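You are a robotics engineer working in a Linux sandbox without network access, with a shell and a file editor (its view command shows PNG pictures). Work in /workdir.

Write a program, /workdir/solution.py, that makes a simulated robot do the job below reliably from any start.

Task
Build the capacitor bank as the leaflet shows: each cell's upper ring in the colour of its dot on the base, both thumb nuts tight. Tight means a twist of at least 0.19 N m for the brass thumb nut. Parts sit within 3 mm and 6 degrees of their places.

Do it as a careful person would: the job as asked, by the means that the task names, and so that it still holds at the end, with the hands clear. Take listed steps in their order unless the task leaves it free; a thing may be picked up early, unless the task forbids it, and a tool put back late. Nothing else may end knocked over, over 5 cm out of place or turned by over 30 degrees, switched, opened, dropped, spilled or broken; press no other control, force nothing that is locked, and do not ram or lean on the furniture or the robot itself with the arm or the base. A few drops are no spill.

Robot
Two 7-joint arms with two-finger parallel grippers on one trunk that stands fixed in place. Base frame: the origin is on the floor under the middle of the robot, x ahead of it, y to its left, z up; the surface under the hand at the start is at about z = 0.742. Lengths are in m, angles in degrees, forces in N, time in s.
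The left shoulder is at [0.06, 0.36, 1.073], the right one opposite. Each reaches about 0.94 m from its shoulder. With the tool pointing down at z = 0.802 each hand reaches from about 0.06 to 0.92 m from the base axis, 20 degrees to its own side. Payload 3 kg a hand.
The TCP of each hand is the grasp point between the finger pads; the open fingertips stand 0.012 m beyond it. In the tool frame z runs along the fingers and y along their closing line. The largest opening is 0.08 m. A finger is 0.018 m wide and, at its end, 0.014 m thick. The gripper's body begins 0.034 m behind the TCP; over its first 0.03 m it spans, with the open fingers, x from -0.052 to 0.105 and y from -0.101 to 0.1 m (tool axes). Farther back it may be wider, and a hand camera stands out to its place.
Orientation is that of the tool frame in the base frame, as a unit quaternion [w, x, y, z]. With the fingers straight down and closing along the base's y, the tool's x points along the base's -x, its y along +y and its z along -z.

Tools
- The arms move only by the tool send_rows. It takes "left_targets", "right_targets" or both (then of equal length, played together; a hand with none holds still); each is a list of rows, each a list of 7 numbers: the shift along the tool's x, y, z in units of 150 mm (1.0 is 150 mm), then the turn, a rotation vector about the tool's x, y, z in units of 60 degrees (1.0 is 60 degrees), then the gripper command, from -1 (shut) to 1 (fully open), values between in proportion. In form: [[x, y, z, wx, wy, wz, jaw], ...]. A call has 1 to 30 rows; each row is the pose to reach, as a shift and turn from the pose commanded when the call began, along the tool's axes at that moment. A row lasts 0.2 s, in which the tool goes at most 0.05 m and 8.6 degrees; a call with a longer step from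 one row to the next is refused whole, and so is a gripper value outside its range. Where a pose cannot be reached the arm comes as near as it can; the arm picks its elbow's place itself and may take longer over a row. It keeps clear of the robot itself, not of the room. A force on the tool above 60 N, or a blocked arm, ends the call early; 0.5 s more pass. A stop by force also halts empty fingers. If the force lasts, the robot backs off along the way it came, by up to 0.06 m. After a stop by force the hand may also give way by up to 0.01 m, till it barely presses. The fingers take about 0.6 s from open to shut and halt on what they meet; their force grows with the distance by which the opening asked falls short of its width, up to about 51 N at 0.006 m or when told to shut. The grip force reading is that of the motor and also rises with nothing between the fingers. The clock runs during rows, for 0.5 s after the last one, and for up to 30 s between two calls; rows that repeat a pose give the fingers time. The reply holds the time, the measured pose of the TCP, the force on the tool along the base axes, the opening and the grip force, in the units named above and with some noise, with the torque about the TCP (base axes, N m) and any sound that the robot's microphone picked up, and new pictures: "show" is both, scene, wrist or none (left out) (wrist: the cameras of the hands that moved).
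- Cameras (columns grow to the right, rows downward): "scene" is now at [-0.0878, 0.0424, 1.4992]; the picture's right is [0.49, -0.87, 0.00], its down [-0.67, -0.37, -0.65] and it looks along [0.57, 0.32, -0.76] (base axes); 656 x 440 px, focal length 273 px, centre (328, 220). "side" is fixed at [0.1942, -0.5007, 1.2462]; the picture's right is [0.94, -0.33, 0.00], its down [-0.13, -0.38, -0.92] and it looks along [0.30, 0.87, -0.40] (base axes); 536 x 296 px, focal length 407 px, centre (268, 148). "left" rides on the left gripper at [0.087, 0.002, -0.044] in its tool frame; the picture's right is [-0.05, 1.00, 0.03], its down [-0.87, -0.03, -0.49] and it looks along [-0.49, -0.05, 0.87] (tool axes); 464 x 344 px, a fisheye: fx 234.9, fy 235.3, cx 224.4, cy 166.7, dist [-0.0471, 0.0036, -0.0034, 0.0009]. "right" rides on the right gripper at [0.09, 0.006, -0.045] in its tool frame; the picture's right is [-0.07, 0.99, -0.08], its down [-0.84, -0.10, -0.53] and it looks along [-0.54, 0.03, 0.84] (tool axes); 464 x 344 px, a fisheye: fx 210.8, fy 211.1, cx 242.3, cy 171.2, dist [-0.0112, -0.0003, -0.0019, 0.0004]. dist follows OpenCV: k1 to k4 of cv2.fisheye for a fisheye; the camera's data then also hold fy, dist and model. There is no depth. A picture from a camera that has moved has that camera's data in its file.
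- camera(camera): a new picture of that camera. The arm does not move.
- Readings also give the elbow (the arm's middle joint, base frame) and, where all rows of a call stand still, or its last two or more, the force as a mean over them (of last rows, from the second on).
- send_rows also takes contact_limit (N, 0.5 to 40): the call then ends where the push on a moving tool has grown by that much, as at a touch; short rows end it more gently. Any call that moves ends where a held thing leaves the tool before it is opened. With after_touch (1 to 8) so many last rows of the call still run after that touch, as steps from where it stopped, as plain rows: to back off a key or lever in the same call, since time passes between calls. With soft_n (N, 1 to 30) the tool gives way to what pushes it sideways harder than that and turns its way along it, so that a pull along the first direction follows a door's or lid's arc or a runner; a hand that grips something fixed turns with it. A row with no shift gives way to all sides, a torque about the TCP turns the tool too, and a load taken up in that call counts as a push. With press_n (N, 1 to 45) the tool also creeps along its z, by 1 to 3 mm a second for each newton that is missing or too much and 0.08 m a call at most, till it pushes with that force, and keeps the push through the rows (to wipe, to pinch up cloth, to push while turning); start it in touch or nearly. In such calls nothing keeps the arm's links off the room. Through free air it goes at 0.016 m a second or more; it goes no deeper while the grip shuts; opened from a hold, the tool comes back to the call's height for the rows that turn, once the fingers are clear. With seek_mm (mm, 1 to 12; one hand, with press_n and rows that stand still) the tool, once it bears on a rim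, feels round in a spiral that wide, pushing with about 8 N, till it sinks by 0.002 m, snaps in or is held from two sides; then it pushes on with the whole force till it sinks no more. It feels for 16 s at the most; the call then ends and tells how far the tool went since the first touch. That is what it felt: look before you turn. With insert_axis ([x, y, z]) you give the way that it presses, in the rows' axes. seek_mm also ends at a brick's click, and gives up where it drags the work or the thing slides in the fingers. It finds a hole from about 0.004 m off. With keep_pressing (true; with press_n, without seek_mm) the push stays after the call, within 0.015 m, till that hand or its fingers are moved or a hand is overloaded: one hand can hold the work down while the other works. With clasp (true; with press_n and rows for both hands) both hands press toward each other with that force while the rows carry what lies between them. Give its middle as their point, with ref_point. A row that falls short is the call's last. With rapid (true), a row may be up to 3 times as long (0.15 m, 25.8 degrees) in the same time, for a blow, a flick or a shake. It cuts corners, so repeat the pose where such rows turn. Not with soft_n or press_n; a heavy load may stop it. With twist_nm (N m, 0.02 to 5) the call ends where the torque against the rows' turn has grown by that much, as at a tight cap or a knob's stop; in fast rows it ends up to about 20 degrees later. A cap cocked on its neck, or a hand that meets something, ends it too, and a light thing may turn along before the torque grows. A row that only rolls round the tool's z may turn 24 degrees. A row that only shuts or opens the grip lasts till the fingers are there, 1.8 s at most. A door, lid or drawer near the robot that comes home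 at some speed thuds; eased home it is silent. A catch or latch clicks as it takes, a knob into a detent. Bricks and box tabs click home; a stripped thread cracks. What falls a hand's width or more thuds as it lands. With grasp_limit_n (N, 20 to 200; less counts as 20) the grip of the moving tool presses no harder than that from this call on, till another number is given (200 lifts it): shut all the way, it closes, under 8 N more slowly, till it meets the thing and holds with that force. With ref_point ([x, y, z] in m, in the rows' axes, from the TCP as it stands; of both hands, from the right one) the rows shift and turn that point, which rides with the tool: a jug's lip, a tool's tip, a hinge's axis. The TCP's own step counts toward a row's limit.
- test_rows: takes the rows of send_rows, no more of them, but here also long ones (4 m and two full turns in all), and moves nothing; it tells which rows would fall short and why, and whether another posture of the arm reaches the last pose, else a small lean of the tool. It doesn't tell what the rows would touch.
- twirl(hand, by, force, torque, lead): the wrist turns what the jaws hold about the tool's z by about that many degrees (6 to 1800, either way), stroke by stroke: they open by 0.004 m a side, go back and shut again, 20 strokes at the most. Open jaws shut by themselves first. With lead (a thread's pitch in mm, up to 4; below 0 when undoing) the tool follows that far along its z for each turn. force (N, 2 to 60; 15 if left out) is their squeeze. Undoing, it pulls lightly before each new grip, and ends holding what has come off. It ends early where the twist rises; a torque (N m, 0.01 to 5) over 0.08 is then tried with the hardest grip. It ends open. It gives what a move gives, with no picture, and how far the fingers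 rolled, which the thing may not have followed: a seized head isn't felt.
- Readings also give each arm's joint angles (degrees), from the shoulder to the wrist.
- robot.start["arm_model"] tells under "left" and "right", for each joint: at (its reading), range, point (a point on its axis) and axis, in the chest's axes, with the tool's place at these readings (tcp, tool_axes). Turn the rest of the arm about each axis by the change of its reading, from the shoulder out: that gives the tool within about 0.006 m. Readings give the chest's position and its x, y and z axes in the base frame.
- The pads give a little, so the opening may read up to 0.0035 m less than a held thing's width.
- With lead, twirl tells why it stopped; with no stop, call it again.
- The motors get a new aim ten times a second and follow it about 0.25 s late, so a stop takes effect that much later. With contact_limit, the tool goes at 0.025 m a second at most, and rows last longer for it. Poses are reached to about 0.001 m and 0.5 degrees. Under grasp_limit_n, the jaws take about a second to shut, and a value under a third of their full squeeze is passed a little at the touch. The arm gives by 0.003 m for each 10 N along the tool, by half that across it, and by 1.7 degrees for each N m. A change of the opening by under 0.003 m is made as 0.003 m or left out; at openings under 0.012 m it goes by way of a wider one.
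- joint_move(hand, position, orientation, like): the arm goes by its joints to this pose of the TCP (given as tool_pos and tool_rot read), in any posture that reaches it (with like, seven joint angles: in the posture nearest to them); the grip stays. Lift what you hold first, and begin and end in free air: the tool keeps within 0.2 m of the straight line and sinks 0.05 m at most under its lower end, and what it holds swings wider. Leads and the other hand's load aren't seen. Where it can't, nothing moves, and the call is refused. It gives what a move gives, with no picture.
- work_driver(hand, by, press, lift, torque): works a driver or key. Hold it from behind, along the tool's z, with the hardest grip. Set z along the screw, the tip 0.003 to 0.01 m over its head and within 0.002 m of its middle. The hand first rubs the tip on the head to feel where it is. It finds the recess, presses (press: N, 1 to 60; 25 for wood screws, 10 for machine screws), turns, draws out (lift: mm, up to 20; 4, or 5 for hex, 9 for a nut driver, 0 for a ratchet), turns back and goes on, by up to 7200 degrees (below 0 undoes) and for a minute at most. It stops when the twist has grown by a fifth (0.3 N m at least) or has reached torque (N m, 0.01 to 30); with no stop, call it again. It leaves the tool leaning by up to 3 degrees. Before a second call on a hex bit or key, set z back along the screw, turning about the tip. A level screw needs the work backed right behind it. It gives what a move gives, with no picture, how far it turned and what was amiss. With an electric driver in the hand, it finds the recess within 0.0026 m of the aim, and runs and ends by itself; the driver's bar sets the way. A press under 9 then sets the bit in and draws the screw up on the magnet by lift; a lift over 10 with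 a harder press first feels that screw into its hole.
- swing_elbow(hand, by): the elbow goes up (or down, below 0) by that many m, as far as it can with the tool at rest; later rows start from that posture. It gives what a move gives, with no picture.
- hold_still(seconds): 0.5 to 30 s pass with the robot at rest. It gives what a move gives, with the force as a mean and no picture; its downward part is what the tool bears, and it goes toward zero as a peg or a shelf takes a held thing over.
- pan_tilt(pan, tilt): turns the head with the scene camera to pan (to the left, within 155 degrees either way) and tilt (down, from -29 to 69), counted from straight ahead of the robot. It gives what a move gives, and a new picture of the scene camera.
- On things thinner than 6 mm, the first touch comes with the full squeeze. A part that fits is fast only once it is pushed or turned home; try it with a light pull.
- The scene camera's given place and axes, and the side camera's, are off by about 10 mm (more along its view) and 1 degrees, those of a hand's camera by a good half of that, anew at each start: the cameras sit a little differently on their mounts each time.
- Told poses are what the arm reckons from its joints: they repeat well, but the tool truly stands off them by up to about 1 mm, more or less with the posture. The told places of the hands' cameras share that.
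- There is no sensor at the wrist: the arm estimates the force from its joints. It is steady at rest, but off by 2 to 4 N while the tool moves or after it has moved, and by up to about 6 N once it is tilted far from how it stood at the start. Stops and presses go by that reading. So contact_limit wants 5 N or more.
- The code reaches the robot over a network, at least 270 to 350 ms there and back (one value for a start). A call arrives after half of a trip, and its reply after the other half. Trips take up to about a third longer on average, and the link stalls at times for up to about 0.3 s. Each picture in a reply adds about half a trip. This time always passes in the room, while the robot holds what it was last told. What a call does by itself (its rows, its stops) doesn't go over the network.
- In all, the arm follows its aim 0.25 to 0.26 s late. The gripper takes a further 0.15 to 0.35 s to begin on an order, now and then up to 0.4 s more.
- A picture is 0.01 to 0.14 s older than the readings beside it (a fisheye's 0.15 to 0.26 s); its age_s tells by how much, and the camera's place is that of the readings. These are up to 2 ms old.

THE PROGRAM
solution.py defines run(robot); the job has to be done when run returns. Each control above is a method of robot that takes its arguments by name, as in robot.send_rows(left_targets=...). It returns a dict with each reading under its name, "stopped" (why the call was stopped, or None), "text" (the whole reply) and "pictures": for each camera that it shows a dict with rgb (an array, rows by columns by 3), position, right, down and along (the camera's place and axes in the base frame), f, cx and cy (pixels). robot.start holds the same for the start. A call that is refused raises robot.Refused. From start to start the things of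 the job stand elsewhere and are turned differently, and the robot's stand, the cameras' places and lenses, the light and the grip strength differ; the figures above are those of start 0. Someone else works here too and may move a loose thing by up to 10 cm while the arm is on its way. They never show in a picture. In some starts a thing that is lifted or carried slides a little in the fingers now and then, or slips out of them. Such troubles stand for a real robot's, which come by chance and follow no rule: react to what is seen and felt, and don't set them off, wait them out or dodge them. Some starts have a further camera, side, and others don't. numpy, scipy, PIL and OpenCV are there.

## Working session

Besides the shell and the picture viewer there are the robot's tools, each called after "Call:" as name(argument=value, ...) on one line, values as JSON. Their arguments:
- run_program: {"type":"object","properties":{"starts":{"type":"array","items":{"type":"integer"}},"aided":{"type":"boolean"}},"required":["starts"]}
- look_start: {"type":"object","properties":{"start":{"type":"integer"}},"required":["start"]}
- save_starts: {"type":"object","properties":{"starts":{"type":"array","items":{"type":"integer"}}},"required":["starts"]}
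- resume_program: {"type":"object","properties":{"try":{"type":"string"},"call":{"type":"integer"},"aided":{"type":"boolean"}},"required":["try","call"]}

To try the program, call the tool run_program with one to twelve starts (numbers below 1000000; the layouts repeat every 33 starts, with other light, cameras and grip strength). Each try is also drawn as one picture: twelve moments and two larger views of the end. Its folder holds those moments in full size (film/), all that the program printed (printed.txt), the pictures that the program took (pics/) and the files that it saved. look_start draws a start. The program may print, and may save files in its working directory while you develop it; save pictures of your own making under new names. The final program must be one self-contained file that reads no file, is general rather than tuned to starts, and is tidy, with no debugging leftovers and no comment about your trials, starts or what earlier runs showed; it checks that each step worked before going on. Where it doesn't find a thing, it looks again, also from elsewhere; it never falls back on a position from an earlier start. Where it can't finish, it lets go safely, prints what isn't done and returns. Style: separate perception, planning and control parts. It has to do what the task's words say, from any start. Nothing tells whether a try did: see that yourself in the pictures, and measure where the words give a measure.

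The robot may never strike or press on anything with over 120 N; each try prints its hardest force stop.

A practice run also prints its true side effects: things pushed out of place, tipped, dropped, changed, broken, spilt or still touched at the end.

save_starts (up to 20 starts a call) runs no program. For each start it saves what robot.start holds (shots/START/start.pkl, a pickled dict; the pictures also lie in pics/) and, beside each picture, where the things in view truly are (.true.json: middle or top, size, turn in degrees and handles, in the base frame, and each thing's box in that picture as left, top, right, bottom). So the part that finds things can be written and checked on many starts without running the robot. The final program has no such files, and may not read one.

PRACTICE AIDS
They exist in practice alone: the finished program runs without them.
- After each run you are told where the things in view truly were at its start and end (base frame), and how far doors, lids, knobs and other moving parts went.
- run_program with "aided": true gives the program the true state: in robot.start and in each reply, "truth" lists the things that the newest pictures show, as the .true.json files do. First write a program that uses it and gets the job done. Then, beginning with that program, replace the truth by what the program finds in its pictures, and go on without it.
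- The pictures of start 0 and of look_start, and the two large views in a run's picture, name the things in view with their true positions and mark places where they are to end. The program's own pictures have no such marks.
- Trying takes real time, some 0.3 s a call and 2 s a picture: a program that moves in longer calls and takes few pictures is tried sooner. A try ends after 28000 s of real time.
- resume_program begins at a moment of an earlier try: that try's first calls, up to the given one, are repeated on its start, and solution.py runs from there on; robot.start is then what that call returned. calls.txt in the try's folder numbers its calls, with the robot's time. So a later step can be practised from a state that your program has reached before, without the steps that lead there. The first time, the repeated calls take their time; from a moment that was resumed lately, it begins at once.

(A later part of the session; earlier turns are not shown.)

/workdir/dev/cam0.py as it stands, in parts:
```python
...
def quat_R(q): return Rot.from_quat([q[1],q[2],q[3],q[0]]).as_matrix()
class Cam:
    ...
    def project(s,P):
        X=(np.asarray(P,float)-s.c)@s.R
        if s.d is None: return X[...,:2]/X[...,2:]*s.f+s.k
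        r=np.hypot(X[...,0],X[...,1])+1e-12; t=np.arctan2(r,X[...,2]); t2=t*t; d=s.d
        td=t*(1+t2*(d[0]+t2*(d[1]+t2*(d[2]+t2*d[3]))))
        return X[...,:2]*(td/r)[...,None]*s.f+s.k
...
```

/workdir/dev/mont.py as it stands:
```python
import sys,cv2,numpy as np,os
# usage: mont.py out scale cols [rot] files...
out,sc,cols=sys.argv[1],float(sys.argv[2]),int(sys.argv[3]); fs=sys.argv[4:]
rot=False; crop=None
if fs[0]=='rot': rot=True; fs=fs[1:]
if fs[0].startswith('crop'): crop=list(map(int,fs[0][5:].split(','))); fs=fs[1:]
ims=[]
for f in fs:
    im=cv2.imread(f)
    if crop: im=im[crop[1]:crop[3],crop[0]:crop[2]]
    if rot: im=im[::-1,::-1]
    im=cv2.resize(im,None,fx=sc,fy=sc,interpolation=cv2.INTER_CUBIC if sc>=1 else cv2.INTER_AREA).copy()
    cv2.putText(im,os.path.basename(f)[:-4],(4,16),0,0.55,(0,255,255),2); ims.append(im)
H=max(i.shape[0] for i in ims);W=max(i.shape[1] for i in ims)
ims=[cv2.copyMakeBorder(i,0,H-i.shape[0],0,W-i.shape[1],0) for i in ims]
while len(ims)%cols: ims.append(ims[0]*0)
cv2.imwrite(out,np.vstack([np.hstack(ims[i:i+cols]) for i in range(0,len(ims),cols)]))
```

```bash
cd /workdir; head -19 runs/004_start0/printed.txt | cut -c1-190; ls runs/004_start0/pics/*left.png | wc -l; f=($(ls runs/004_start0/pics/*left.png)); python3 dev/mont.py v/a.png 2 2 rot ${f[@]:10:2};  python3 dev/mont.py v/b.png 1.4 3 rot ${f[@]:12:6}; python3 dev/mont.py v/c.png 1.4 3 rot ${f[@]:18:9}
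```

```text
park t 2.7 err [ 0.1  0.  -0.3] [0.11 0.   0.  ] p [ 0.4501 -0.3     1.0597] F [2.1 2.6 2.5] w 0.08 q [ 16.1 -26.4  -7.  147.1  -3.5  59.1  11.6] stop None
cal t 5.3 err [ 0.4 -0.  -0.4] [-0.02 -0.18 -0.04] p [0.5804 0.4244 0.9285] F [-0.8 -0.5  1.6] w 0.08 q [ -7.   22.7  -0.5 106.7   1.5  79.5   1.7] stop None
cal t 7.5 err [ 0.2 -0.1  0.3] [0.23 0.02 0.1 ] p [0.4883 0.4081 0.9323] F [0.1 0.9 0.7] w 0.08 q [ -6.1  -6.5  -0.2 149.5  -0.4  37.1   4.1] stop None
cal t 10.1 err [0.3 0.1 0.1] [ 0.22  0.04 -0.07] p [0.5342 0.4139 0.9175] F [ 0.5  0.6 -0.3] w 0.08 q [ -4.8   5.4   0.1 135.5  -9.   47.2 -33.3] stop None
cal t 12.7 err [ 0.2 -0.8 -0.5] [-0.08  0.23  0.12] p [0.5496 0.3542 0.9284] F [ 0.   0.4 -0.8] w 0.08 q [  3.2   8.1   5.5 131.1 -34.3  56.4 -48.1] stop None
cal t 14.9 err [0.2 0.2 0.4] [ 0.19 -0.31  0.14] p [0.5326 0.4569 0.9498] F [ 0.6 -0.1  0.2] w 0.08 q [ -8.9  -0.8  -2.7 139.5  -0.1  41.  -91.4] stop None
cal t 20.2 err [-0.1 -0.   0.4] [0.   0.1  0.23] p [0.5211 0.4089 0.9178] F [ 1.  -0.8 -0.8] w 0.08 q [ -5.1   3.1  -2.8 138.7  10.4  45.6  39.6] stop None
cal t 22.8 err [-0.3  0.4 -0.5] [0.14 0.01 0.06] p [0.5103 0.4554 0.9284] F [0.3 0.7 0.2] w 0.08 q [-11.7   2.1  -8.3 139.6  38.4  50.7  52.1] stop None
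cal t 25.0 err [ 0.1  0.1 -0.2] [ 0.03 -0.32  0.23] p [0.5277 0.3534 0.9492] F [ 0.3  0.5 -0.6] w 0.08 q [ -2.8  -3.1   3.7 142.4   0.1  40.3 101. ] stop None
cal t 29.1 err [-0.3  0.1 -0.8] [-0.03 -0.04 -0.03] p [0.5784 0.4289 1.028 ] F [ 0.4  0.6 -1.4] w 0.08 q [ -9.   16.1   1.1 101.1   0.8  91.8   1.9] stop None
leaf t 31.9 err [-0.3  0.8 -0.2] [ 0.14  0.2  -0.03] p [0.749  0.5633 1.0333] F [ 0.1  0.5 -0.2] w 0.08 q [-14.9  22.4  -1.8  99.9   2.9  37.8  -5.6] stop None
leaf t 34.3 err [-0.2  0.2 -0.3] [ 0.14  0.2  -0.03] p [0.7896 0.3874 1.0332] F [-0.2  1.5  0. ] w 0.08 q [-0.2 24.6 -1.6 96.4 -5.2 39.7 14.8] stop None
 t 36.7 err [-0.6  0.1  0.1] [-0.11 -0.12 -0.05] p [0.5594 0.4001 0.9801] F [0.4 1.2 0. ] w 0.08 q [ -3.5  -1.   -1.1 134.3   0.   46.6   4.4] stop None
baseclose t 38.6 err [-0.2 -0.6 -0.6] [0.15 0.12 0.12] p [0.6285 0.3183 0.8694] F [ 0.6  1.4 -0.5] w 0.08 q [  0.9  26.9   2.6 110.4   2.3  57.5  11. ] stop None
baseclose t 40.4 err [-0.9  0.8 -0.6] [ 0.05 -0.    0.14] p [0.614  0.4066 0.8694] F [ 0.7  0.4 -0.2] w 0.08 q [ -4.7  24.9  -0.4 113.5   1.4  56.5   3.1] stop None
baseclose t 42.4 err [-0.4  0.4 -0.8] [0.16 0.   0.12] p [0.6007 0.4931 0.8692] F [ 1.1 -0.7  0.2] w 0.08 q [-10.1  25.1  -3.6 113.4   0.3  56.5  -4.7] stop None
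rod t 44.3 err [-0.7 -0.1  0.2] [ 0.23  0.02 -0.05] p [0.5423 0.5429 0.9002] F [-0.5  0.9  0. ] w 0.08 q [-14.8  10.   -5.9 134.2   1.4  35.8 -12.6] stop None
rodside t 46.7 err [-0.6  0.7  0.4] [-0.03  0.22 -0.09] p [0.4694 0.5307 0.8204] F [0.3 0.8 0.1] w 0.08 q [-76.7  32.1  55.6 158.3  29.6 -30.7 -53.2] stop None
 t 49.2 err [-0.1  0.2  0.5] [ 0.    0.   -0.17] p [0.4999 0.5002 0.9505] F [0.  0.8 0.3] w 0.08 q [-26.5  -4.1   8.9 143.2   1.   40.8  -9.5] stop None
27
```

View /workdir/v/a.png

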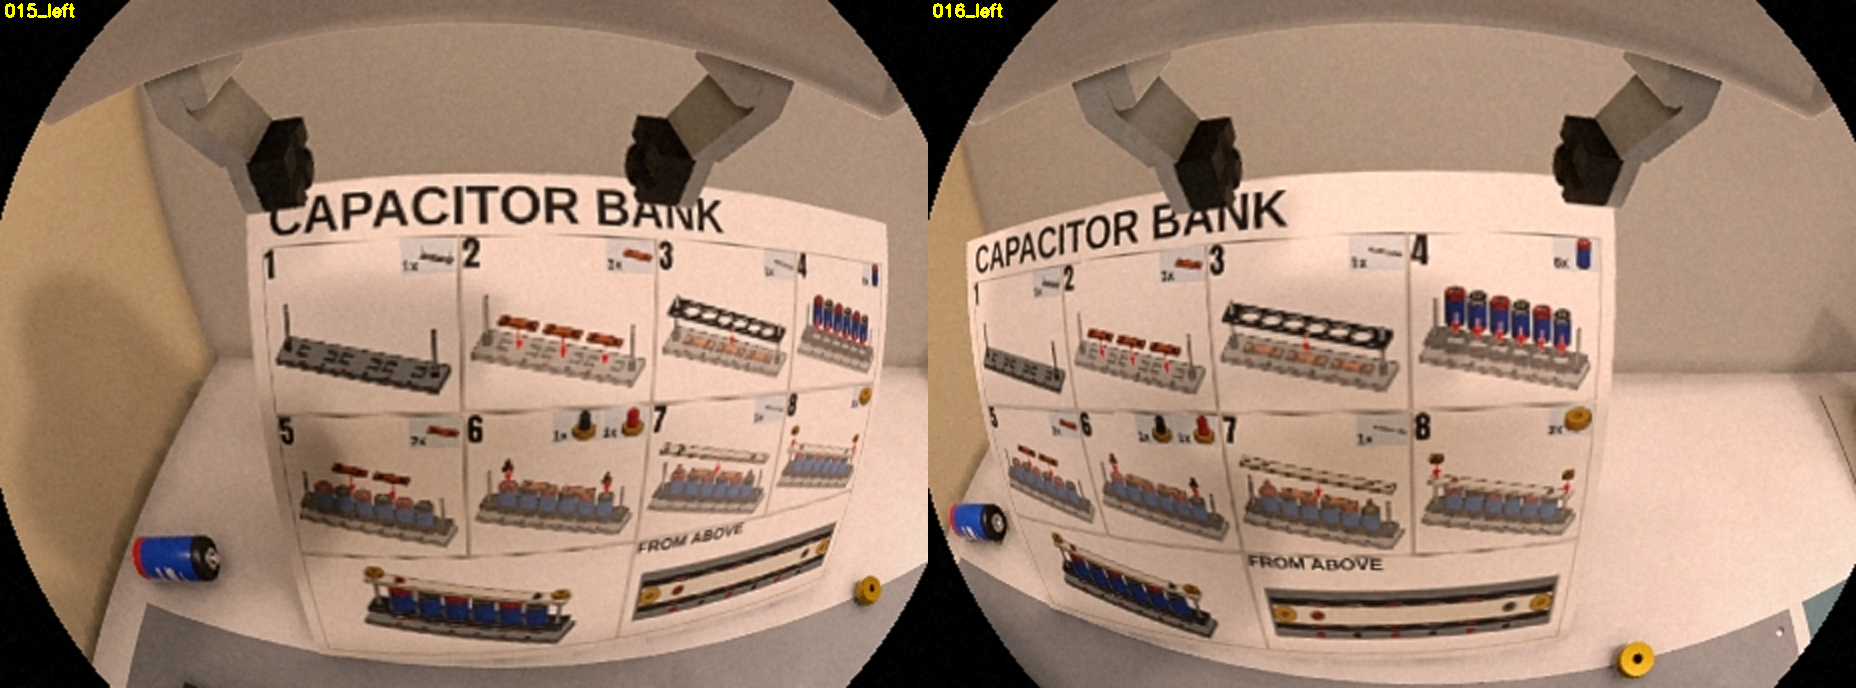

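View /workdir/v/b.png

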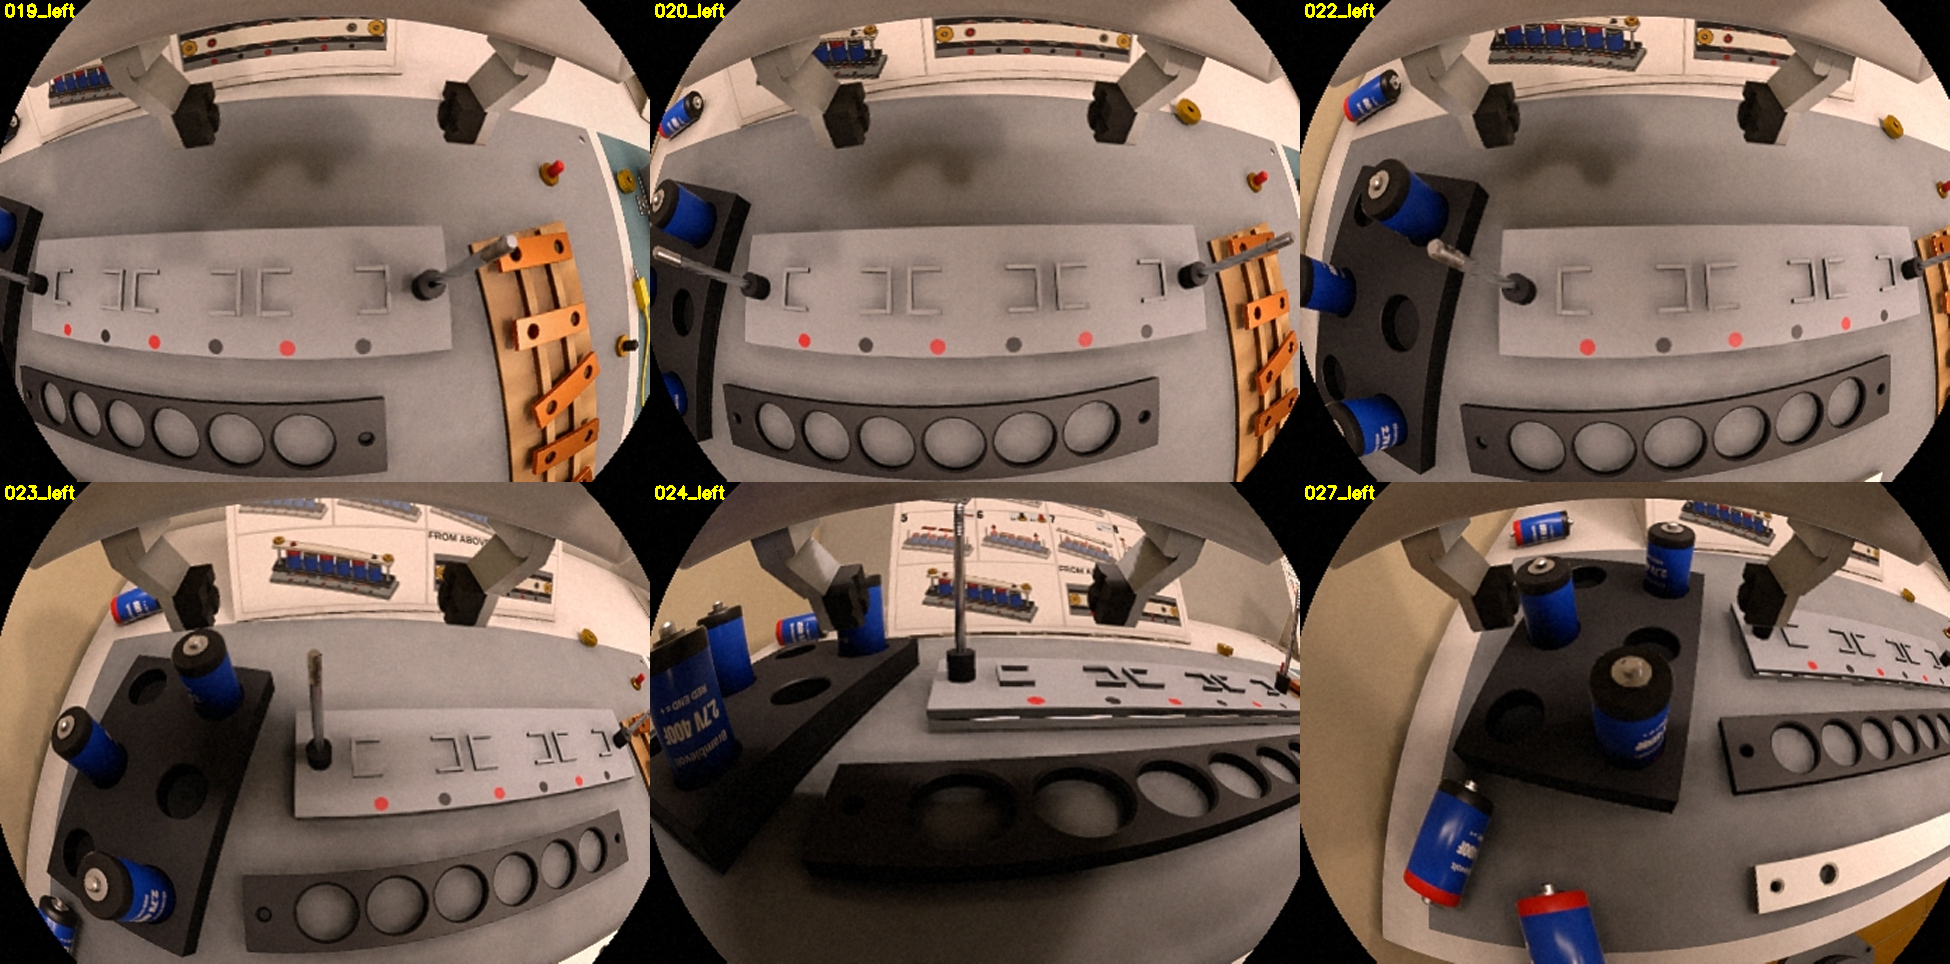

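View /workdir/v/c.png

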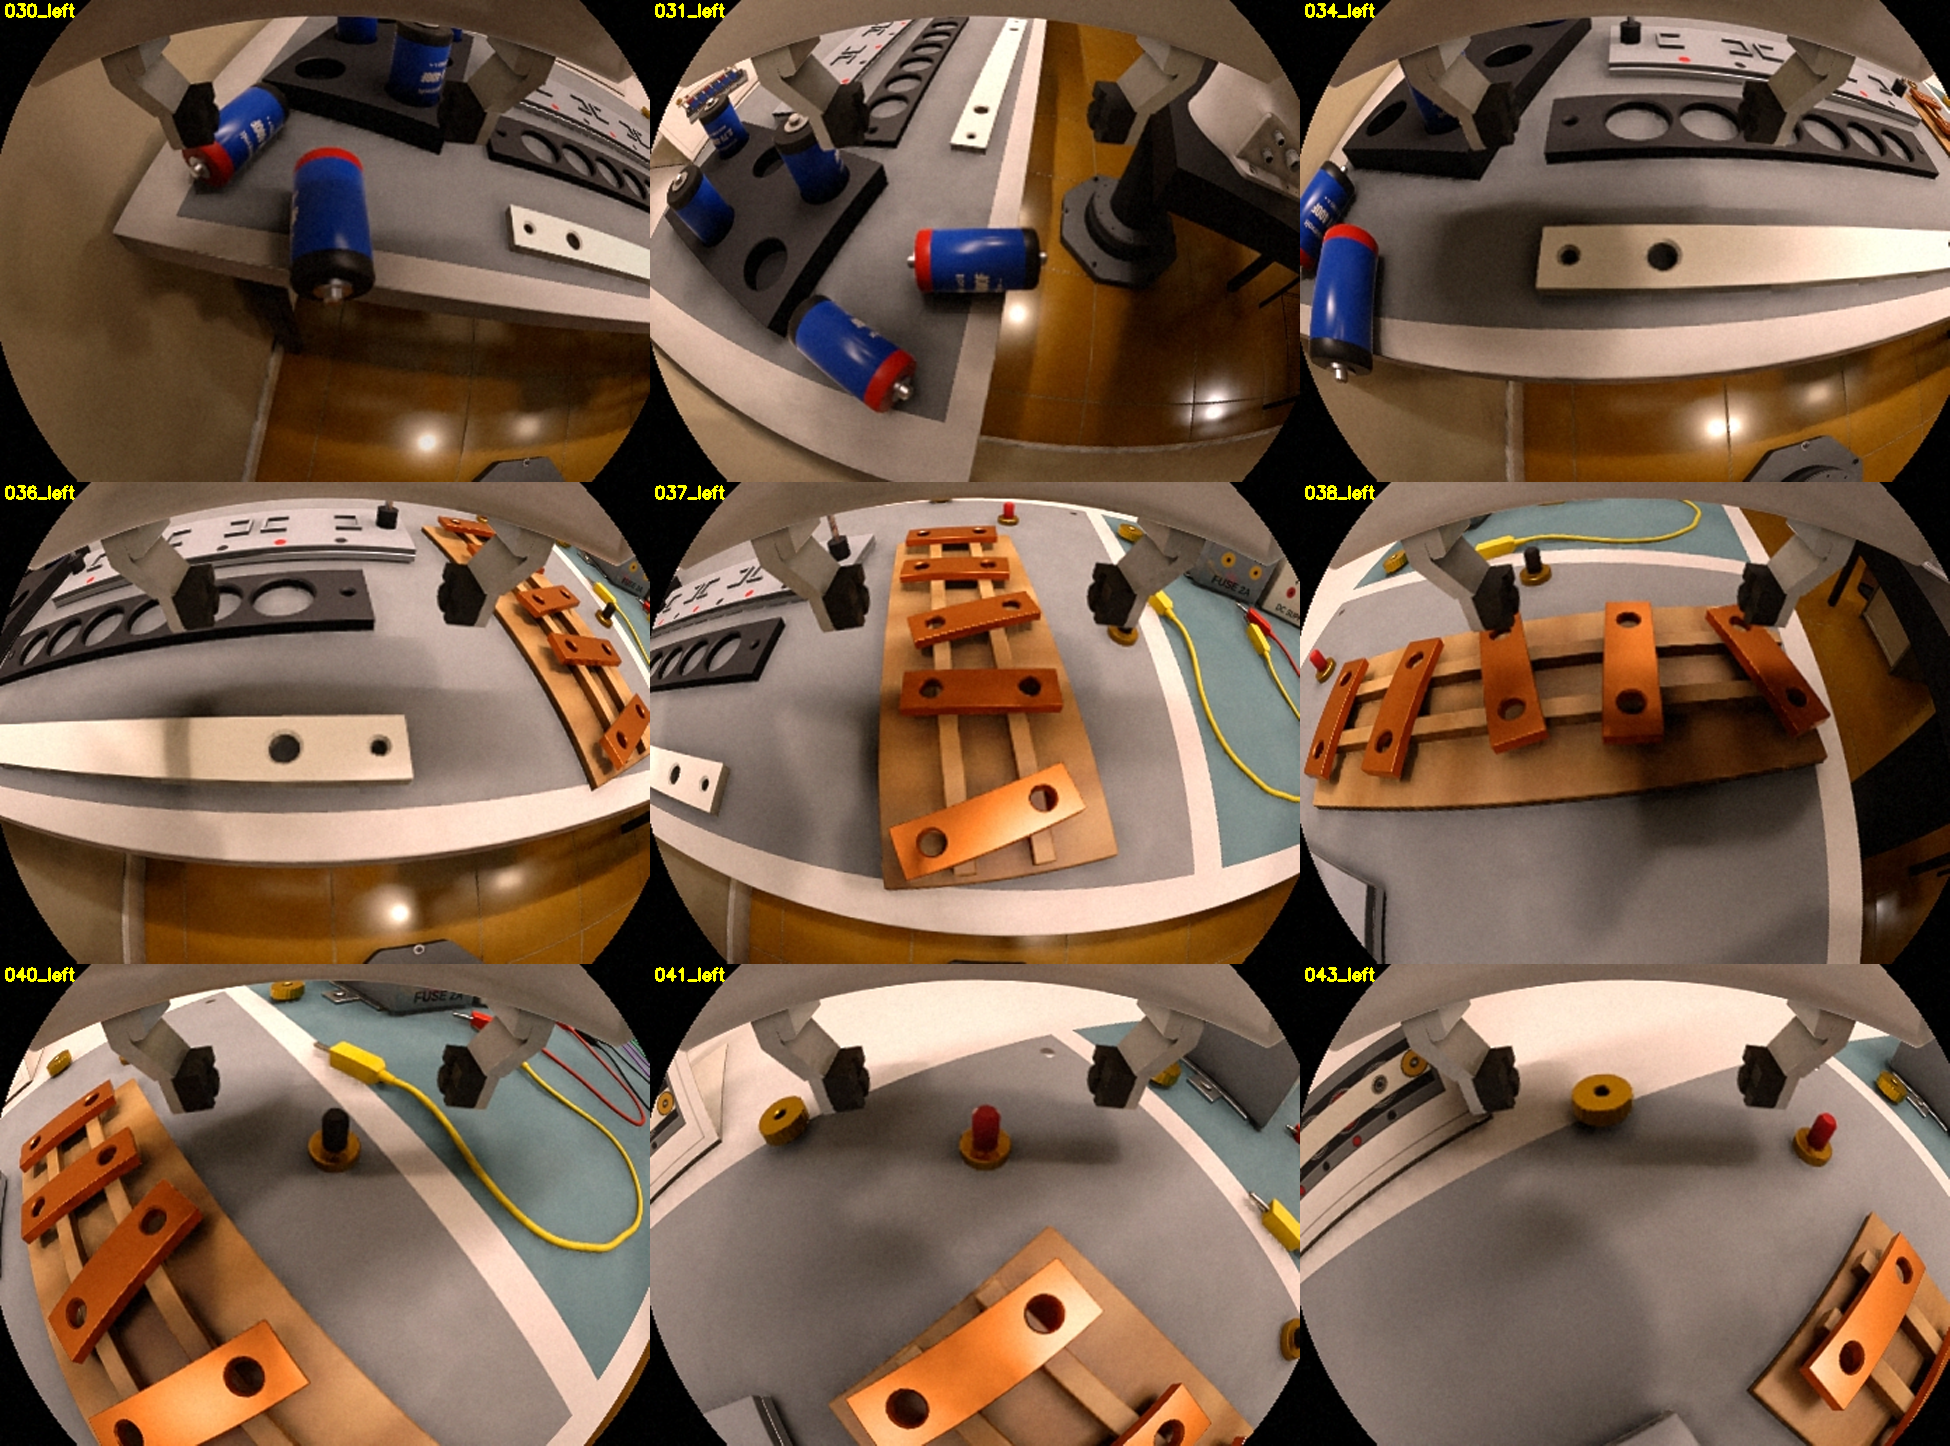

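Call:
save_starts(starts=[33,34,35,36,50,63,66,67,83,96])

```text
shots/33: start.pkl, pics/000_scene.true.json, pics/000_right.true.json, pics/000_left.true.json, pics/000_side.true.json
shots/34: start.pkl, pics/000_scene.true.json, pics/000_right.true.json, pics/000_left.true.json, pics/000_side.true.json
shots/35: start.pkl, pics/000_scene.true.json, pics/000_right.true.json, pics/000_left.true.json, pics/000_side.true.json
shots/36: start.pkl, pics/000_scene.true.json, pics/000_right.true.json, pics/000_left.true.json, pics/000_side.true.json
shots/50: start.pkl, pics/000_scene.true.json, pics/000_right.true.json, pics/000_left.true.json, pics/000_side.true.json
shots/63: start.pkl, pics/000_scene.true.json, pics/000_right.true.json, pics/000_left.true.json, pics/000_side.true.json
shots/66: start.pkl, pics/000_scene.true.json, pics/000_right.true.json, pics/000_left.true.json, pics/000_side.true.json
shots/67: start.pkl, pics/000_scene.true.json, pics/000_right.true.json, pics/000_left.true.json, pics/000_side.true.json
shots/83: start.pkl, pics/000_scene.true.json, pics/000_right.true.json, pics/000_left.true.json, pics/000_side.true.json
shots/96: start.pkl, pics/000_scene.true.json, pics/000_right.true.json, pics/000_left.true.json, pics/000_side.true.json
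```

```bash
cd /workdir; cat > dev/truth.py <<'E'
import json,glob,numpy as np
def truth(s):
    th={}
    for f in sorted(glob.glob(f'/workdir/shots/{s}/pics/*.true.json')):
        for t in json.load(open(f))['things']: th[(t['name'],tuple(t['centre']))]=t
    return list(th.values())
E
python3 - <<'E'
import sys; sys.path.insert(0,'dev')
from truth import *
for s in list(range(33)):
    T=truth(s); g=lambda n:[t for t in T if n in t['name']]
    fr=g('frame')[0]
    d=lambda t,y:np.hypot(t['centre'][0]-.06,t['centre'][1]-y)
    print(s,'fr',fr['size'][0],fr['centre'],fr['yaw']%180,'cells',[(t['tilt'],round(float(d(t,.36)),2)) for t in g('blue') if t['tilt']!=180],'small',[(t['tilt'],round(float(d(t,.36)),2),round(float(d(t,-.36)),2)) for t in g('post')+g('nut')],set(t['tilt'] for t in g('link')+g('bar')+g('frame')))
E
```

```text
0 fr 0.324 [0.466, 0.425, 0.747] 101.0 cells [(90, 0.48), (90, 0.39), (90, 0.78)] small [(0, 0.68, 0.81), (0, 0.59, 0.64), (0, 0.76, 0.76)] {0}
1 fr 0.293 [0.481, 0.064, 0.735] 73.0 cells [(90, 0.77), (90, 0.55), (90, 0.66)] small [(0, 0.76, 0.71), (0, 0.91, 0.66), (0, 0.77, 0.4)] {0}
2 fr 0.289 [0.537, 0.066, 0.743] 72.0 cells [(90, 0.72), (90, 0.47), (90, 0.77)] small [(0, 0.95, 0.69), (0, 0.79, 0.46), (0, 0.62, 0.42)] {0}
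3 fr 0.307 [0.546, 0.084, 0.746] 76.0 cells [(90, 0.45), (90, 0.87), (90, 0.73)] small [(0, 0.67, 0.35), (0, 0.79, 0.8), (0, 0.89, 0.58)] {0}
4 fr 0.316 [0.488, 0.053, 0.743] 81.0 cells [(90, 0.47), (90, 0.65), (90, 0.4)] small [(0, 0.97, 0.63), (0, 0.88, 0.67), (0, 0.75, 0.34)] {0}
5 fr 0.302 [0.424, 0.148, 0.749] 84.0 cells [(90, 0.6), (90, 0.68), (90, 0.59)] small [(0, 0.53, 0.35), (0, 0.75, 0.42), (0, 0.7, 0.35)] {0}
6 fr 0.306 [0.536, 0.384, 0.75] 109.0 cells [(90, 0.57), (90, 0.46), (90, 0.68)] small [(0, 0.87, 0.88), (0, 0.68, 0.67), (0, 0.6, 0.6)] {0}
7 fr 0.288 [0.605, -0.071, 0.751] 60.0 cells [(90, 0.82), (90, 0.89), (90, 0.89)] small [(0, 1.02, 0.55), (0, 1.01, 0.58), (0, 0.61, 0.45)] {0}
8 fr 0.296 [0.378, 0.356, 0.751] 97.0 cells [(90, 0.63), (90, 0.49), (90, 0.55)] small [(0, 0.64, 0.74), (0, 0.66, 0.68), (0, 0.53, 0.59)] {0}
9 fr 0.318 [0.578, 0.329, 0.738] 101.0 cells [(90, 0.66), (90, 0.55), (90, 0.76)] small [(0, 0.87, 0.84), (0, 0.61, 0.76), (0, 0.64, 0.56)] {0}
10 fr 0.312 [0.611, 0.187, 0.742] 99.0 cells [(90, 0.72), (90, 0.45), (90, 0.48)] small [(0, 0.73, 0.9), (0, 0.87, 0.74), (0, 0.75, 0.63)] {0}
11 fr 0.334 [0.436, 0.185, 0.744] 96.0 cells [(90, 0.28), (90, 0.58), (90, 0.31)] small [(0, 0.67, 0.55), (0, 0.89, 0.84), (0, 0.85, 0.74)] {0}
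12 fr 0.319 [0.516, 0.016, 0.748] 80.0 cells [(90, 0.76), (90, 0.72), (90, 0.74)] small [(0, 0.83, 0.48), (0, 0.76, 0.69), (0, 0.81, 0.67)] {0}
13 fr 0.305 [0.564, 0.105, 0.739] 83.0 cells [(90, 0.89), (90, 0.77), (90, 0.61)] small [(0, 0.81, 0.67), (0, 0.95, 0.75), (0, 0.68, 0.41)] {0}
14 fr 0.292 [0.508, 0.104, 0.734] 87.0 cells [(90, 0.59), (90, 0.43), (90, 0.75)] small [(0, 0.77, 0.69), (0, 0.78, 0.4), (0, 0.84, 0.53)] {0}
15 fr 0.333 [0.419, 0.09, 0.748] 90.0 cells [(90, 0.28), (90, 0.64), (90, 0.27)] small [(0, 0.77, 0.45), (0, 0.85, 0.48), (0, 0.77, 0.59)] {0}
16 fr 0.327 [0.619, 0.192, 0.754] 95.0 cells [(90, 0.68), (90, 0.86), (90, 0.44)] small [(0, 0.8, 0.93), (0, 0.84, 0.66), (0, 0.66, 0.55)] {0}
17 fr 0.312 [0.491, 0.061, 0.753] 82.0 cells [(0, 0.48), (90, 0.59), (90, 0.75)] small [(0, 0.87, 0.54), (0, 0.79, 0.43), (0, 0.82, 0.51)] {0}
18 fr 0.31 [0.513, 0.007, 0.745] 82.0 cells [(90, 0.83), (90, 0.46), (90, 0.66)] small [(0, 0.76, 0.34), (0, 0.9, 0.62), (0, 0.98, 0.62)] {0}
19 fr 0.329 [0.403, 0.147, 0.735] 100.0 cells [(90, 0.47), (90, 0.64), (90, 0.39)] small [(0, 0.68, 0.36), (0, 0.82, 0.61), (0, 0.7, 0.45)] {0}
20 fr 0.287 [0.471, 0.355, 0.753] 106.0 cells [(90, 0.42), (90, 0.71), (90, 0.61)] small [(0, 0.37, 0.61), (0, 0.75, 0.83), (0, 0.53, 0.54)] {0}
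21 fr 0.313 [0.59, 0.207, 0.752] 99.0 cells [(90, 0.57), (90, 0.69), (90, 0.44)] small [(0, 0.71, 0.54), (0, 0.99, 0.85), (0, 0.77, 0.59)] {0}
22 fr 0.326 [0.47, 0.148, 0.747] 98.0 cells [(90, 0.62), (90, 0.6), (90, 0.35)] small [(0, 0.72, 0.83), (0, 0.73, 0.79), (0, 0.89, 0.77)] {0}
23 fr 0.331 [0.548, 0.102, 0.747] 77.0 cells [(90, 0.47), (90, 0.78), (90, 0.71)] small [(0, 0.93, 0.66), (0, 0.74, 0.75), (0, 0.61, 0.42)] {0}
24 fr 0.326 [0.366, 0.125, 0.747] 83.0 cells [(89, 0.53), (90, 0.26), (90, 0.59)] small [(0, 0.6, 0.24), (0, 0.72, 0.43), (0, 0.82, 0.52)] {0}
25 fr 0.289 [0.525, 0.247, 0.75] 98.0 cells [(90, 0.75), (90, 0.35), (90, 0.65)] small [(0, 0.59, 0.51), (0, 0.89, 0.83), (0, 0.7, 0.87)] {0}
26 fr 0.308 [0.439, 0.243, 0.743] 98.0 cells [(90, 0.46), (90, 0.62), (90, 0.24)] small [(0, 0.76, 0.76), (0, 0.83, 0.74), (0, 0.72, 0.57)] {0}
27 fr 0.321 [0.55, 0.055, 0.752] 83.0 cells [(90, 0.82), (90, 0.46), (90, 0.61)] small [(0, 0.97, 0.78), (0, 0.79, 0.72), (0, 0.8, 0.45)] {0}
28 fr 0.317 [0.699, 0.076, 0.749] 80.0 cells [(90, 0.58), (90, 0.71), (90, 0.88)] small [(0, 1.03, 0.82), (0, 0.97, 0.71), (0, 0.84, 0.56)] {0}
29 fr 0.297 [0.495, 0.089, 0.753] 80.0 cells [(90, 0.58), (90, 0.66), (90, 0.43)] small [(0, 0.72, 0.8), (0, 0.75, 0.44), (0, 0.74, 0.32)] {0}
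30 fr 0.301 [0.499, 0.206, 0.742] 92.0 cells [(90, 0.33), (90, 0.51), (90, 0.63)] small [(0, 0.71, 0.61), (0, 0.68, 0.76), (0, 0.83, 0.88)] {0}
31 fr 0.287 [0.39, 0.099, 0.748] 96.0 cells [(90, 0.56), (90, 0.6), (90, 0.26)] small [(0, 0.85, 0.62), (0, 0.68, 0.34), (0, 0.88, 0.69)] {0}
32 fr 0.309 [0.494, 0.153, 0.743] 107.0 cells [(90, 0.39), (90, 0.34), (90, 0.34)] small [(0, 0.79, 0.58), (0, 0.85, 0.74), (0, 0.93, 0.79)] {0}
```

```bash
cd /workdir; python3 - <<'E'
import sys,pickle; sys.path.insert(0,'dev')
from truth import *
from cam0 import *
for ss in [(0,33,66),(1,34,67),(17,50,83),(30,63,96)]:
  for s in ss:
    T=truth(s); g=lambda n:[t for t in T if n in t['name']]
    st=pickle.load(open(f'shots/{s}/start.pkl','rb'))
    print(s,g('frame')[0]['size'][0],g('frame')[0]['centre'],[(t['centre'][:2],t['tilt']) for t in g('blue')],[t['centre'][:2] for t in g('post')],st['left_tool_pos'],len(st['pictures']))
for s in range(0,33,2):
    st=pickle.load(open(f'shots/{s}/start.pkl','rb'))
    o=[]
    for h in ('left','right'):
        p=st['pictures'][h]; R=quat_R(st[h+'_tool_rot']); o+=[np.round(R.T@(p['position']-st[h+'_tool_pos']),3),np.round(R.T@p['along'],2),p['f'],p['rgb'].shape[:2],p.get('model')]
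    print(s,*o,st['pictures']['scene']['f'])
E
```

```text
0 0.324 [0.466, 0.425, 0.747] [([0.35, 0.741], 90), ([0.43, 0.646], 180), ([0.512, 0.713], 180), ([0.305, 0.663], 90), ([0.711, 0.793], 90), ([0.581, 0.634], 180)] [[0.704, 0.137], [0.556, 0.038]] [0.3617, 0.4049, 1.0774] 4
33 0.324 [0.466, 0.425, 0.747] [([0.35, 0.741], 90), ([0.43, 0.646], 180), ([0.512, 0.713], 180), ([0.305, 0.663], 90), ([0.711, 0.793], 90), ([0.581, 0.634], 180)] [[0.704, 0.137], [0.556, 0.038]] [0.3681, 0.5343, 1.0234] 4
66 0.324 [0.466, 0.425, 0.747] [([0.35, 0.741], 90), ([0.43, 0.646], 180), ([0.512, 0.713], 180), ([0.303, 0.668], 90), ([0.711, 0.793], 90), ([0.581, 0.634], 180)] [[0.704, 0.137], [0.556, 0.038]] [0.3978, 0.5367, 1.0597] 4
1 0.293 [0.481, 0.064, 0.735] [([0.833, 0.329], 90), ([0.59, 0.248], 180), ([0.651, 0.322], 180), ([0.608, 0.421], 90), ([0.72, 0.42], 90), ([0.726, 0.263], 180)] [[0.698, -0.058], [0.717, -0.271]] [0.5288, 0.2561, 1.0238] 4
34 0.293 [0.481, 0.064, 0.735] [([0.833, 0.329], 90), ([0.59, 0.248], 180), ([0.651, 0.322], 180), ([0.608, 0.421], 90), ([0.72, 0.421], 90), ([0.726, 0.263], 180)] [[0.698, -0.058], [0.717, -0.271]] [0.6145, 0.317, 1.0535] 4
67 0.293 [0.481, 0.064, 0.735] [([0.833, 0.329], 90), ([0.59, 0.248], 180), ([0.651, 0.322], 180), ([0.608, 0.421], 90), ([0.72, 0.421], 90), ([0.726, 0.263], 180)] [[0.698, -0.058], [0.717, -0.271]] [0.5761, 0.2557, 1.0099] 4
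17 0.312 [0.491, 0.061, 0.753] [([0.54, 0.367], 0), ([0.538, 0.296], 180), ([0.613, 0.365], 180), ([0.638, 0.462], 90), ([0.81, 0.425], 90), ([0.684, 0.292], 180)] [[0.596, -0.325], [0.49, -0.303]] [0.5505, 0.3334, 0.9894] 4
50 0.312 [0.491, 0.061, 0.753] [([0.54, 0.367], 0), ([0.538, 0.296], 180), ([0.613, 0.365], 180), ([0.638, 0.462], 90), ([0.81, 0.425], 90), ([0.684, 0.292], 180)] [[0.596, -0.325], [0.49, -0.303]] [0.5079, 0.3542, 1.0194] 4
83 0.312 [0.491, 0.061, 0.753] [([0.54, 0.367], 0), ([0.538, 0.296], 180), ([0.613, 0.365], 180), ([0.638, 0.462], 90), ([0.81, 0.425], 90), ([0.684, 0.292], 180)] [[0.596, -0.325], [0.49, -0.303]] [0.4838, 0.2577, 1.0314] 4
30 0.301 [0.499, 0.206, 0.742] [([0.383, 0.273], 90), ([0.507, 0.482], 180), ([0.577, 0.551], 180), ([0.474, 0.65], 90), ([0.691, 0.308], 90), ([0.647, 0.482], 180)] [[0.61, -0.088], [0.679, 0.087]] [0.4289, 0.4548, 1.0409] 4
63 0.301 [0.499, 0.206, 0.742] [([0.383, 0.273], 90), ([0.507, 0.482], 180), ([0.577, 0.551], 180), ([0.474, 0.65], 90), ([0.691, 0.308], 90), ([0.647, 0.482], 180)] [[0.61, -0.088], [0.679, 0.087]] [0.5406, 0.424, 1.0216] 4
96 0.301 [0.499, 0.206, 0.742] [([0.383, 0.273], 90), ([0.507, 0.482], 180), ([0.577, 0.551], 180), ([0.474, 0.65], 90), ([0.691, 0.308], 90), ([0.647, 0.482], 180)] [[0.61, -0.088], [0.679, 0.087]] [0.3847, 0.3578, 1.0641] 4
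0 [ 0.087  0.002 -0.044] [-0.49 -0.05  0.87] 234.9 (344, 464) fisheye [ 0.09   0.006 -0.044] [-0.54  0.03  0.84] 210.8 (344, 464) fisheye 272.9
2 [ 0.086 -0.004 -0.047] [-0.55 -0.02  0.84] 236.3 (344, 464) fisheye [ 0.093  0.004 -0.045] [-0.56  0.04  0.83] 234.2 (344, 464) fisheye 262.9
4 [ 0.089  0.006 -0.045] [-0.62  0.    0.78] 215.4 (344, 464) fisheye [ 0.093  0.002 -0.043] [-0.56 -0.04  0.83] 228.1 (344, 464) fisheye 287.3
6 [ 0.086 -0.003 -0.047] [-0.51 -0.05  0.86] 236.4 (344, 464) fisheye [ 0.089 -0.002 -0.041] [-0.5   0.06  0.87] 240.8 (344, 464) fisheye 329.0
8 [ 0.087  0.003 -0.047] [-0.54  0.    0.84] 240.8 (344, 464) fisheye [ 0.09   0.003 -0.044] [-0.49 -0.01  0.87] 227.8 (344, 464) fisheye 311.0
10 [ 0.088 -0.003 -0.047] [-0.59  0.02  0.81] 233.5 (344, 464) fisheye [ 0.092 -0.006 -0.046] [-0.63  0.02  0.78] 217.1 (344, 464) fisheye 275.5
12 [ 0.082 -0.001 -0.042] [-0.59  0.    0.81] 237.6 (344, 464) fisheye [ 0.085 -0.006 -0.042] [-0.51 -0.07  0.86] 229.3 (344, 464) fisheye 313.5
14 [ 0.085 -0.003 -0.042] [-0.54 -0.03  0.84] 225.7 (344, 464) fisheye [ 0.09   0.003 -0.046] [-0.61  0.04  0.79] 223.0 (344, 464) fisheye 334.7
16 [ 0.092 -0.006 -0.047] [-0.56  0.04  0.83] 233.8 (344, 464) fisheye [ 0.093  0.001 -0.042] [-0.56  0.04  0.82] 239.4 (344, 464) fisheye 331.7
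18 [ 0.091  0.006 -0.043] [-0.53  0.04  0.85] 211.2 (344, 464) fisheye [ 0.087  0.004 -0.041] [-0.58  0.04  0.82] 215.1 (344, 464) fisheye 298.7
20 [ 0.09  -0.001 -0.043] [-0.51  0.06  0.86] 217.0 (344, 464) fisheye [ 0.092  0.005 -0.043] [-0.58  0.07  0.81] 222.8 (344, 464) fisheye 330.0
22 [ 0.089 -0.001 -0.041] [-0.58 -0.03  0.81] 233.8 (344, 464) fisheye [ 0.091 -0.003 -0.045] [-0.52  0.07  0.85] 227.2 (344, 464) fisheye 300.5
24 [ 0.088 -0.001 -0.043] [-0.61  0.04  0.79] 227.6 (344, 464) fisheye [ 0.089 -0.001 -0.043] [-0.51 -0.04  0.86] 222.4 (344, 464) fisheye 307.1
26 [ 0.083  0.005 -0.041] [-0.5  -0.04  0.87] 240.7 (344, 464) fisheye [ 0.086  0.002 -0.043] [-0.53  0.01  0.85] 224.9 (344, 464) fisheye 245.7
28 [ 0.085 -0.002 -0.044] [-0.62 -0.    0.79] 226.1 (344, 464) fisheye [ 0.087 -0.004 -0.04 ] [-0.57  0.04  0.82] 225.1 (344, 464) fisheye 338.9
30 [ 0.089 -0.002 -0.045] [-0.54  0.    0.84] 229.9 (344, 464) fisheye [ 0.086  0.002 -0.04 ] [-0.59  0.06  0.81] 227.9 (344, 464) fisheye 272.5
32 [ 0.081  0.001 -0.041] [-0.61 -0.    0.79] 226.3 (344, 464) fisheye [ 0.093 -0.004 -0.044] [-0.54  0.06  0.84] 215.4 (344, 464) fisheye 251.5
```

```bash
cd /workdir; cat > dev/ba0.py <<'E'
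import sys,copy; sys.path.insert(0,'/workdir/dev')
from cam0 import *
from scipy.optimize import least_squares
from scipy.ndimage import map_coordinates
L=pickle.load(open('/workdir/runs/004_start0/log.pkl','rb'))
V=[(t,r) for t,r in L if 'left' in r.get('pictures',{})]
def cam(r,x=None):
    c=Cam(r['pictures']['left'])
    if x is not None:
        c.c=c.c+c.R@x[:3]; c.R=c.R@Rot.from_rotvec(x[3:6]).as_matrix()
        if len(x)>6: c.f=c.f*(1+x[6]); c.k=c.k+x[7:9]; c.d=c.d+np.array([x[9],0,0,0])
    return c
def samp(c,P):
    uv=c.project(P).astype(np.float32); return cv2.remap(c.rgb.astype(np.float32),uv[...,0],uv[...,1],cv2.INTER_CUBIC)
def dot(c,P,rad=0.011):
    P=P.copy()
    for it,r in enumerate((rad,0.0075,0.0065,0.0065)):
        g=np.linspace(-r,r,41); X,Y=np.meshgrid(g,g); Q=P+np.stack([X,Y,0*X],-1); im=samp(c,Q)[...,1]
        rr=np.hypot(X,Y); bg=np.percentile(im[rr<r],80); w=np.clip(bg-im,0,None)*(rr<r); w=np.clip(w/w.max()-.35,0,.3)
        n,lab=cv2.connectedComponents((w>0).astype(np.uint8)); k=1+np.argmax([(w*np.exp(-(rr/r)**2*2))[lab==i].sum() for i in range(1,n)]); w=w*(lab==k)
        P=P+[(w*X).sum()/w.sum(),(w*Y).sum()/w.sum(),0]
    return c.project(P)
def dots(b): 
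    s=(np.arange(6)-2.5)*b[4]; return np.array([b[0]+s*np.cos(b[3]),b[1]+s*np.sin(b[3]),b[2]+0*s]).T
if __name__=='__main__':
    use=[r for t,r in V if t in('cal','baseclose','rod')]
    b=np.array([0.5335,0.3947,0.752,np.arctan2(-.2096,.0314),0.0424]); x=np.zeros(6)
    for it in range(3):
        obs=[np.array([dot(cam(r,x),P,0.011 if it==0 else .008) for P in dots(b)]) for r in use]
        def res(p,idx): return np.concatenate([(cam(use[i],p[5:]).project(dots(p[:5]))-obs[i]).ravel() for i in idx])
        s=least_squares(res,np.r_[b,x],args=(range(len(use)),),loss='cauchy',f_scale=.5,x_scale=.001); b,x=s.x[:5],s.x[5:]
        print(b,x[:3]*1000,np.degrees(x[3:]),np.median(abs(s.fun)))
    print(s.fun.reshape(len(use),6,2).mean(1).T, s.fun.reshape(len(use),6,2).std(1).T)
    for idx in [range(9),[0,1,3,4,6,7],[1,3,4,6,7],[0,1,4,7],[0,1,2,5,8]]:
        t=least_squares(res,np.r_[b,x],args=(idx,),x_scale=.001); print(list(idx),t.x[:5],t.x[5:8]*1000,np.degrees(t.x[8:]),t.fun.std())
    t=least_squares(res,np.r_[b,x,0,0,0,0],args=(range(len(use)),),x_scale='jac'); print('intr',t.x[:5],t.x[5:8]*1000,np.degrees(t.x[8:11]),t.x[11:],t.fun.std())
    np.save('/workdir/dev/cal004.npy',np.r_[b,x])
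E
python3 dev/ba0.py
```

```text
[ 0.5333  0.3918  0.7554 -1.4155  0.0441] [ -4.0341   0.43   -12.7912] [-0.7446  0.6038 -0.1295] 0.5943958298835028
[ 0.5335  0.3925  0.7541 -1.4194  0.0441] [ -3.5552   0.1281 -11.6893] [-0.8725  0.5824  0.0525] 0.40301963215111414
[ 0.5335  0.3924  0.7543 -1.4191  0.0441] [ -3.5763   0.2303 -11.8473] [-0.854   0.5815  0.0381] 0.40200597511559977
[[ 0.942   0.162  -1.0345  0.2281 -0.1633 -2.2652  2.457   1.4554  0.7981 -0.0072 -0.2162  0.2391 -0.9659]
 [-0.1146 -0.6618  3.4899  6.5558  5.3768  1.4703 -0.9367  0.8948  0.0521  0.229  -0.3914  0.1574  0.0066]] [[0.5302 0.2467 0.3091 0.1636 0.103  0.4943 3.8115 5.7599 0.2096 0.223  0.186  0.119  0.3634]
 [0.0565 0.0322 0.7164 0.6064 1.295  0.437  1.1852 2.3529 0.077  0.0576 0.1594 0.0684 0.0788]]
[0, 1, 2, 3, 4, 5, 6, 7, 8] [ 0.5337  0.3954  0.7536 -1.5079  0.045 ] [-10.2246   5.5114 -16.0251] [-0.289   2.1659  4.631 ] 2.002666465489287
[0, 1, 3, 4, 6, 7] [ 0.5347  0.3926  0.7563 -1.5365  0.0578] [ -9.007   -5.5779 -95.9292] [-2.2942  1.6745  5.8858] 2.202390394731017
[1, 3, 4, 6, 7] [ 0.5331  0.3942  0.7556 -1.623   0.0514] [  5.366    0.7234 -56.7712] [-1.5157 -0.8972 10.2602] 2.251019473862996
[0, 1, 4, 7] [ 0.5355  0.3908  0.754  -1.4682  0.0609] [ -19.1729   -9.7815 -111.5572] [-2.6499  3.0849  2.5266] 2.2578128657741208
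[0, 1, 2, 5, 8] [ 0.5339  0.3938  0.7546 -1.3719  0.0445] [ -9.7149   7.263  -13.2688] [ 0.3001  2.0119 -2.4781] 1.1390561491175364
intr [ 0.5344  0.3952  0.7527 -1.4349  0.0443] [ -2.8042   0.7204 -15.7509] [-2.2056  2.8497  0.5818] [ 0.0206  8.467   4.0484 -0.0104] 1.8678089750426425
```

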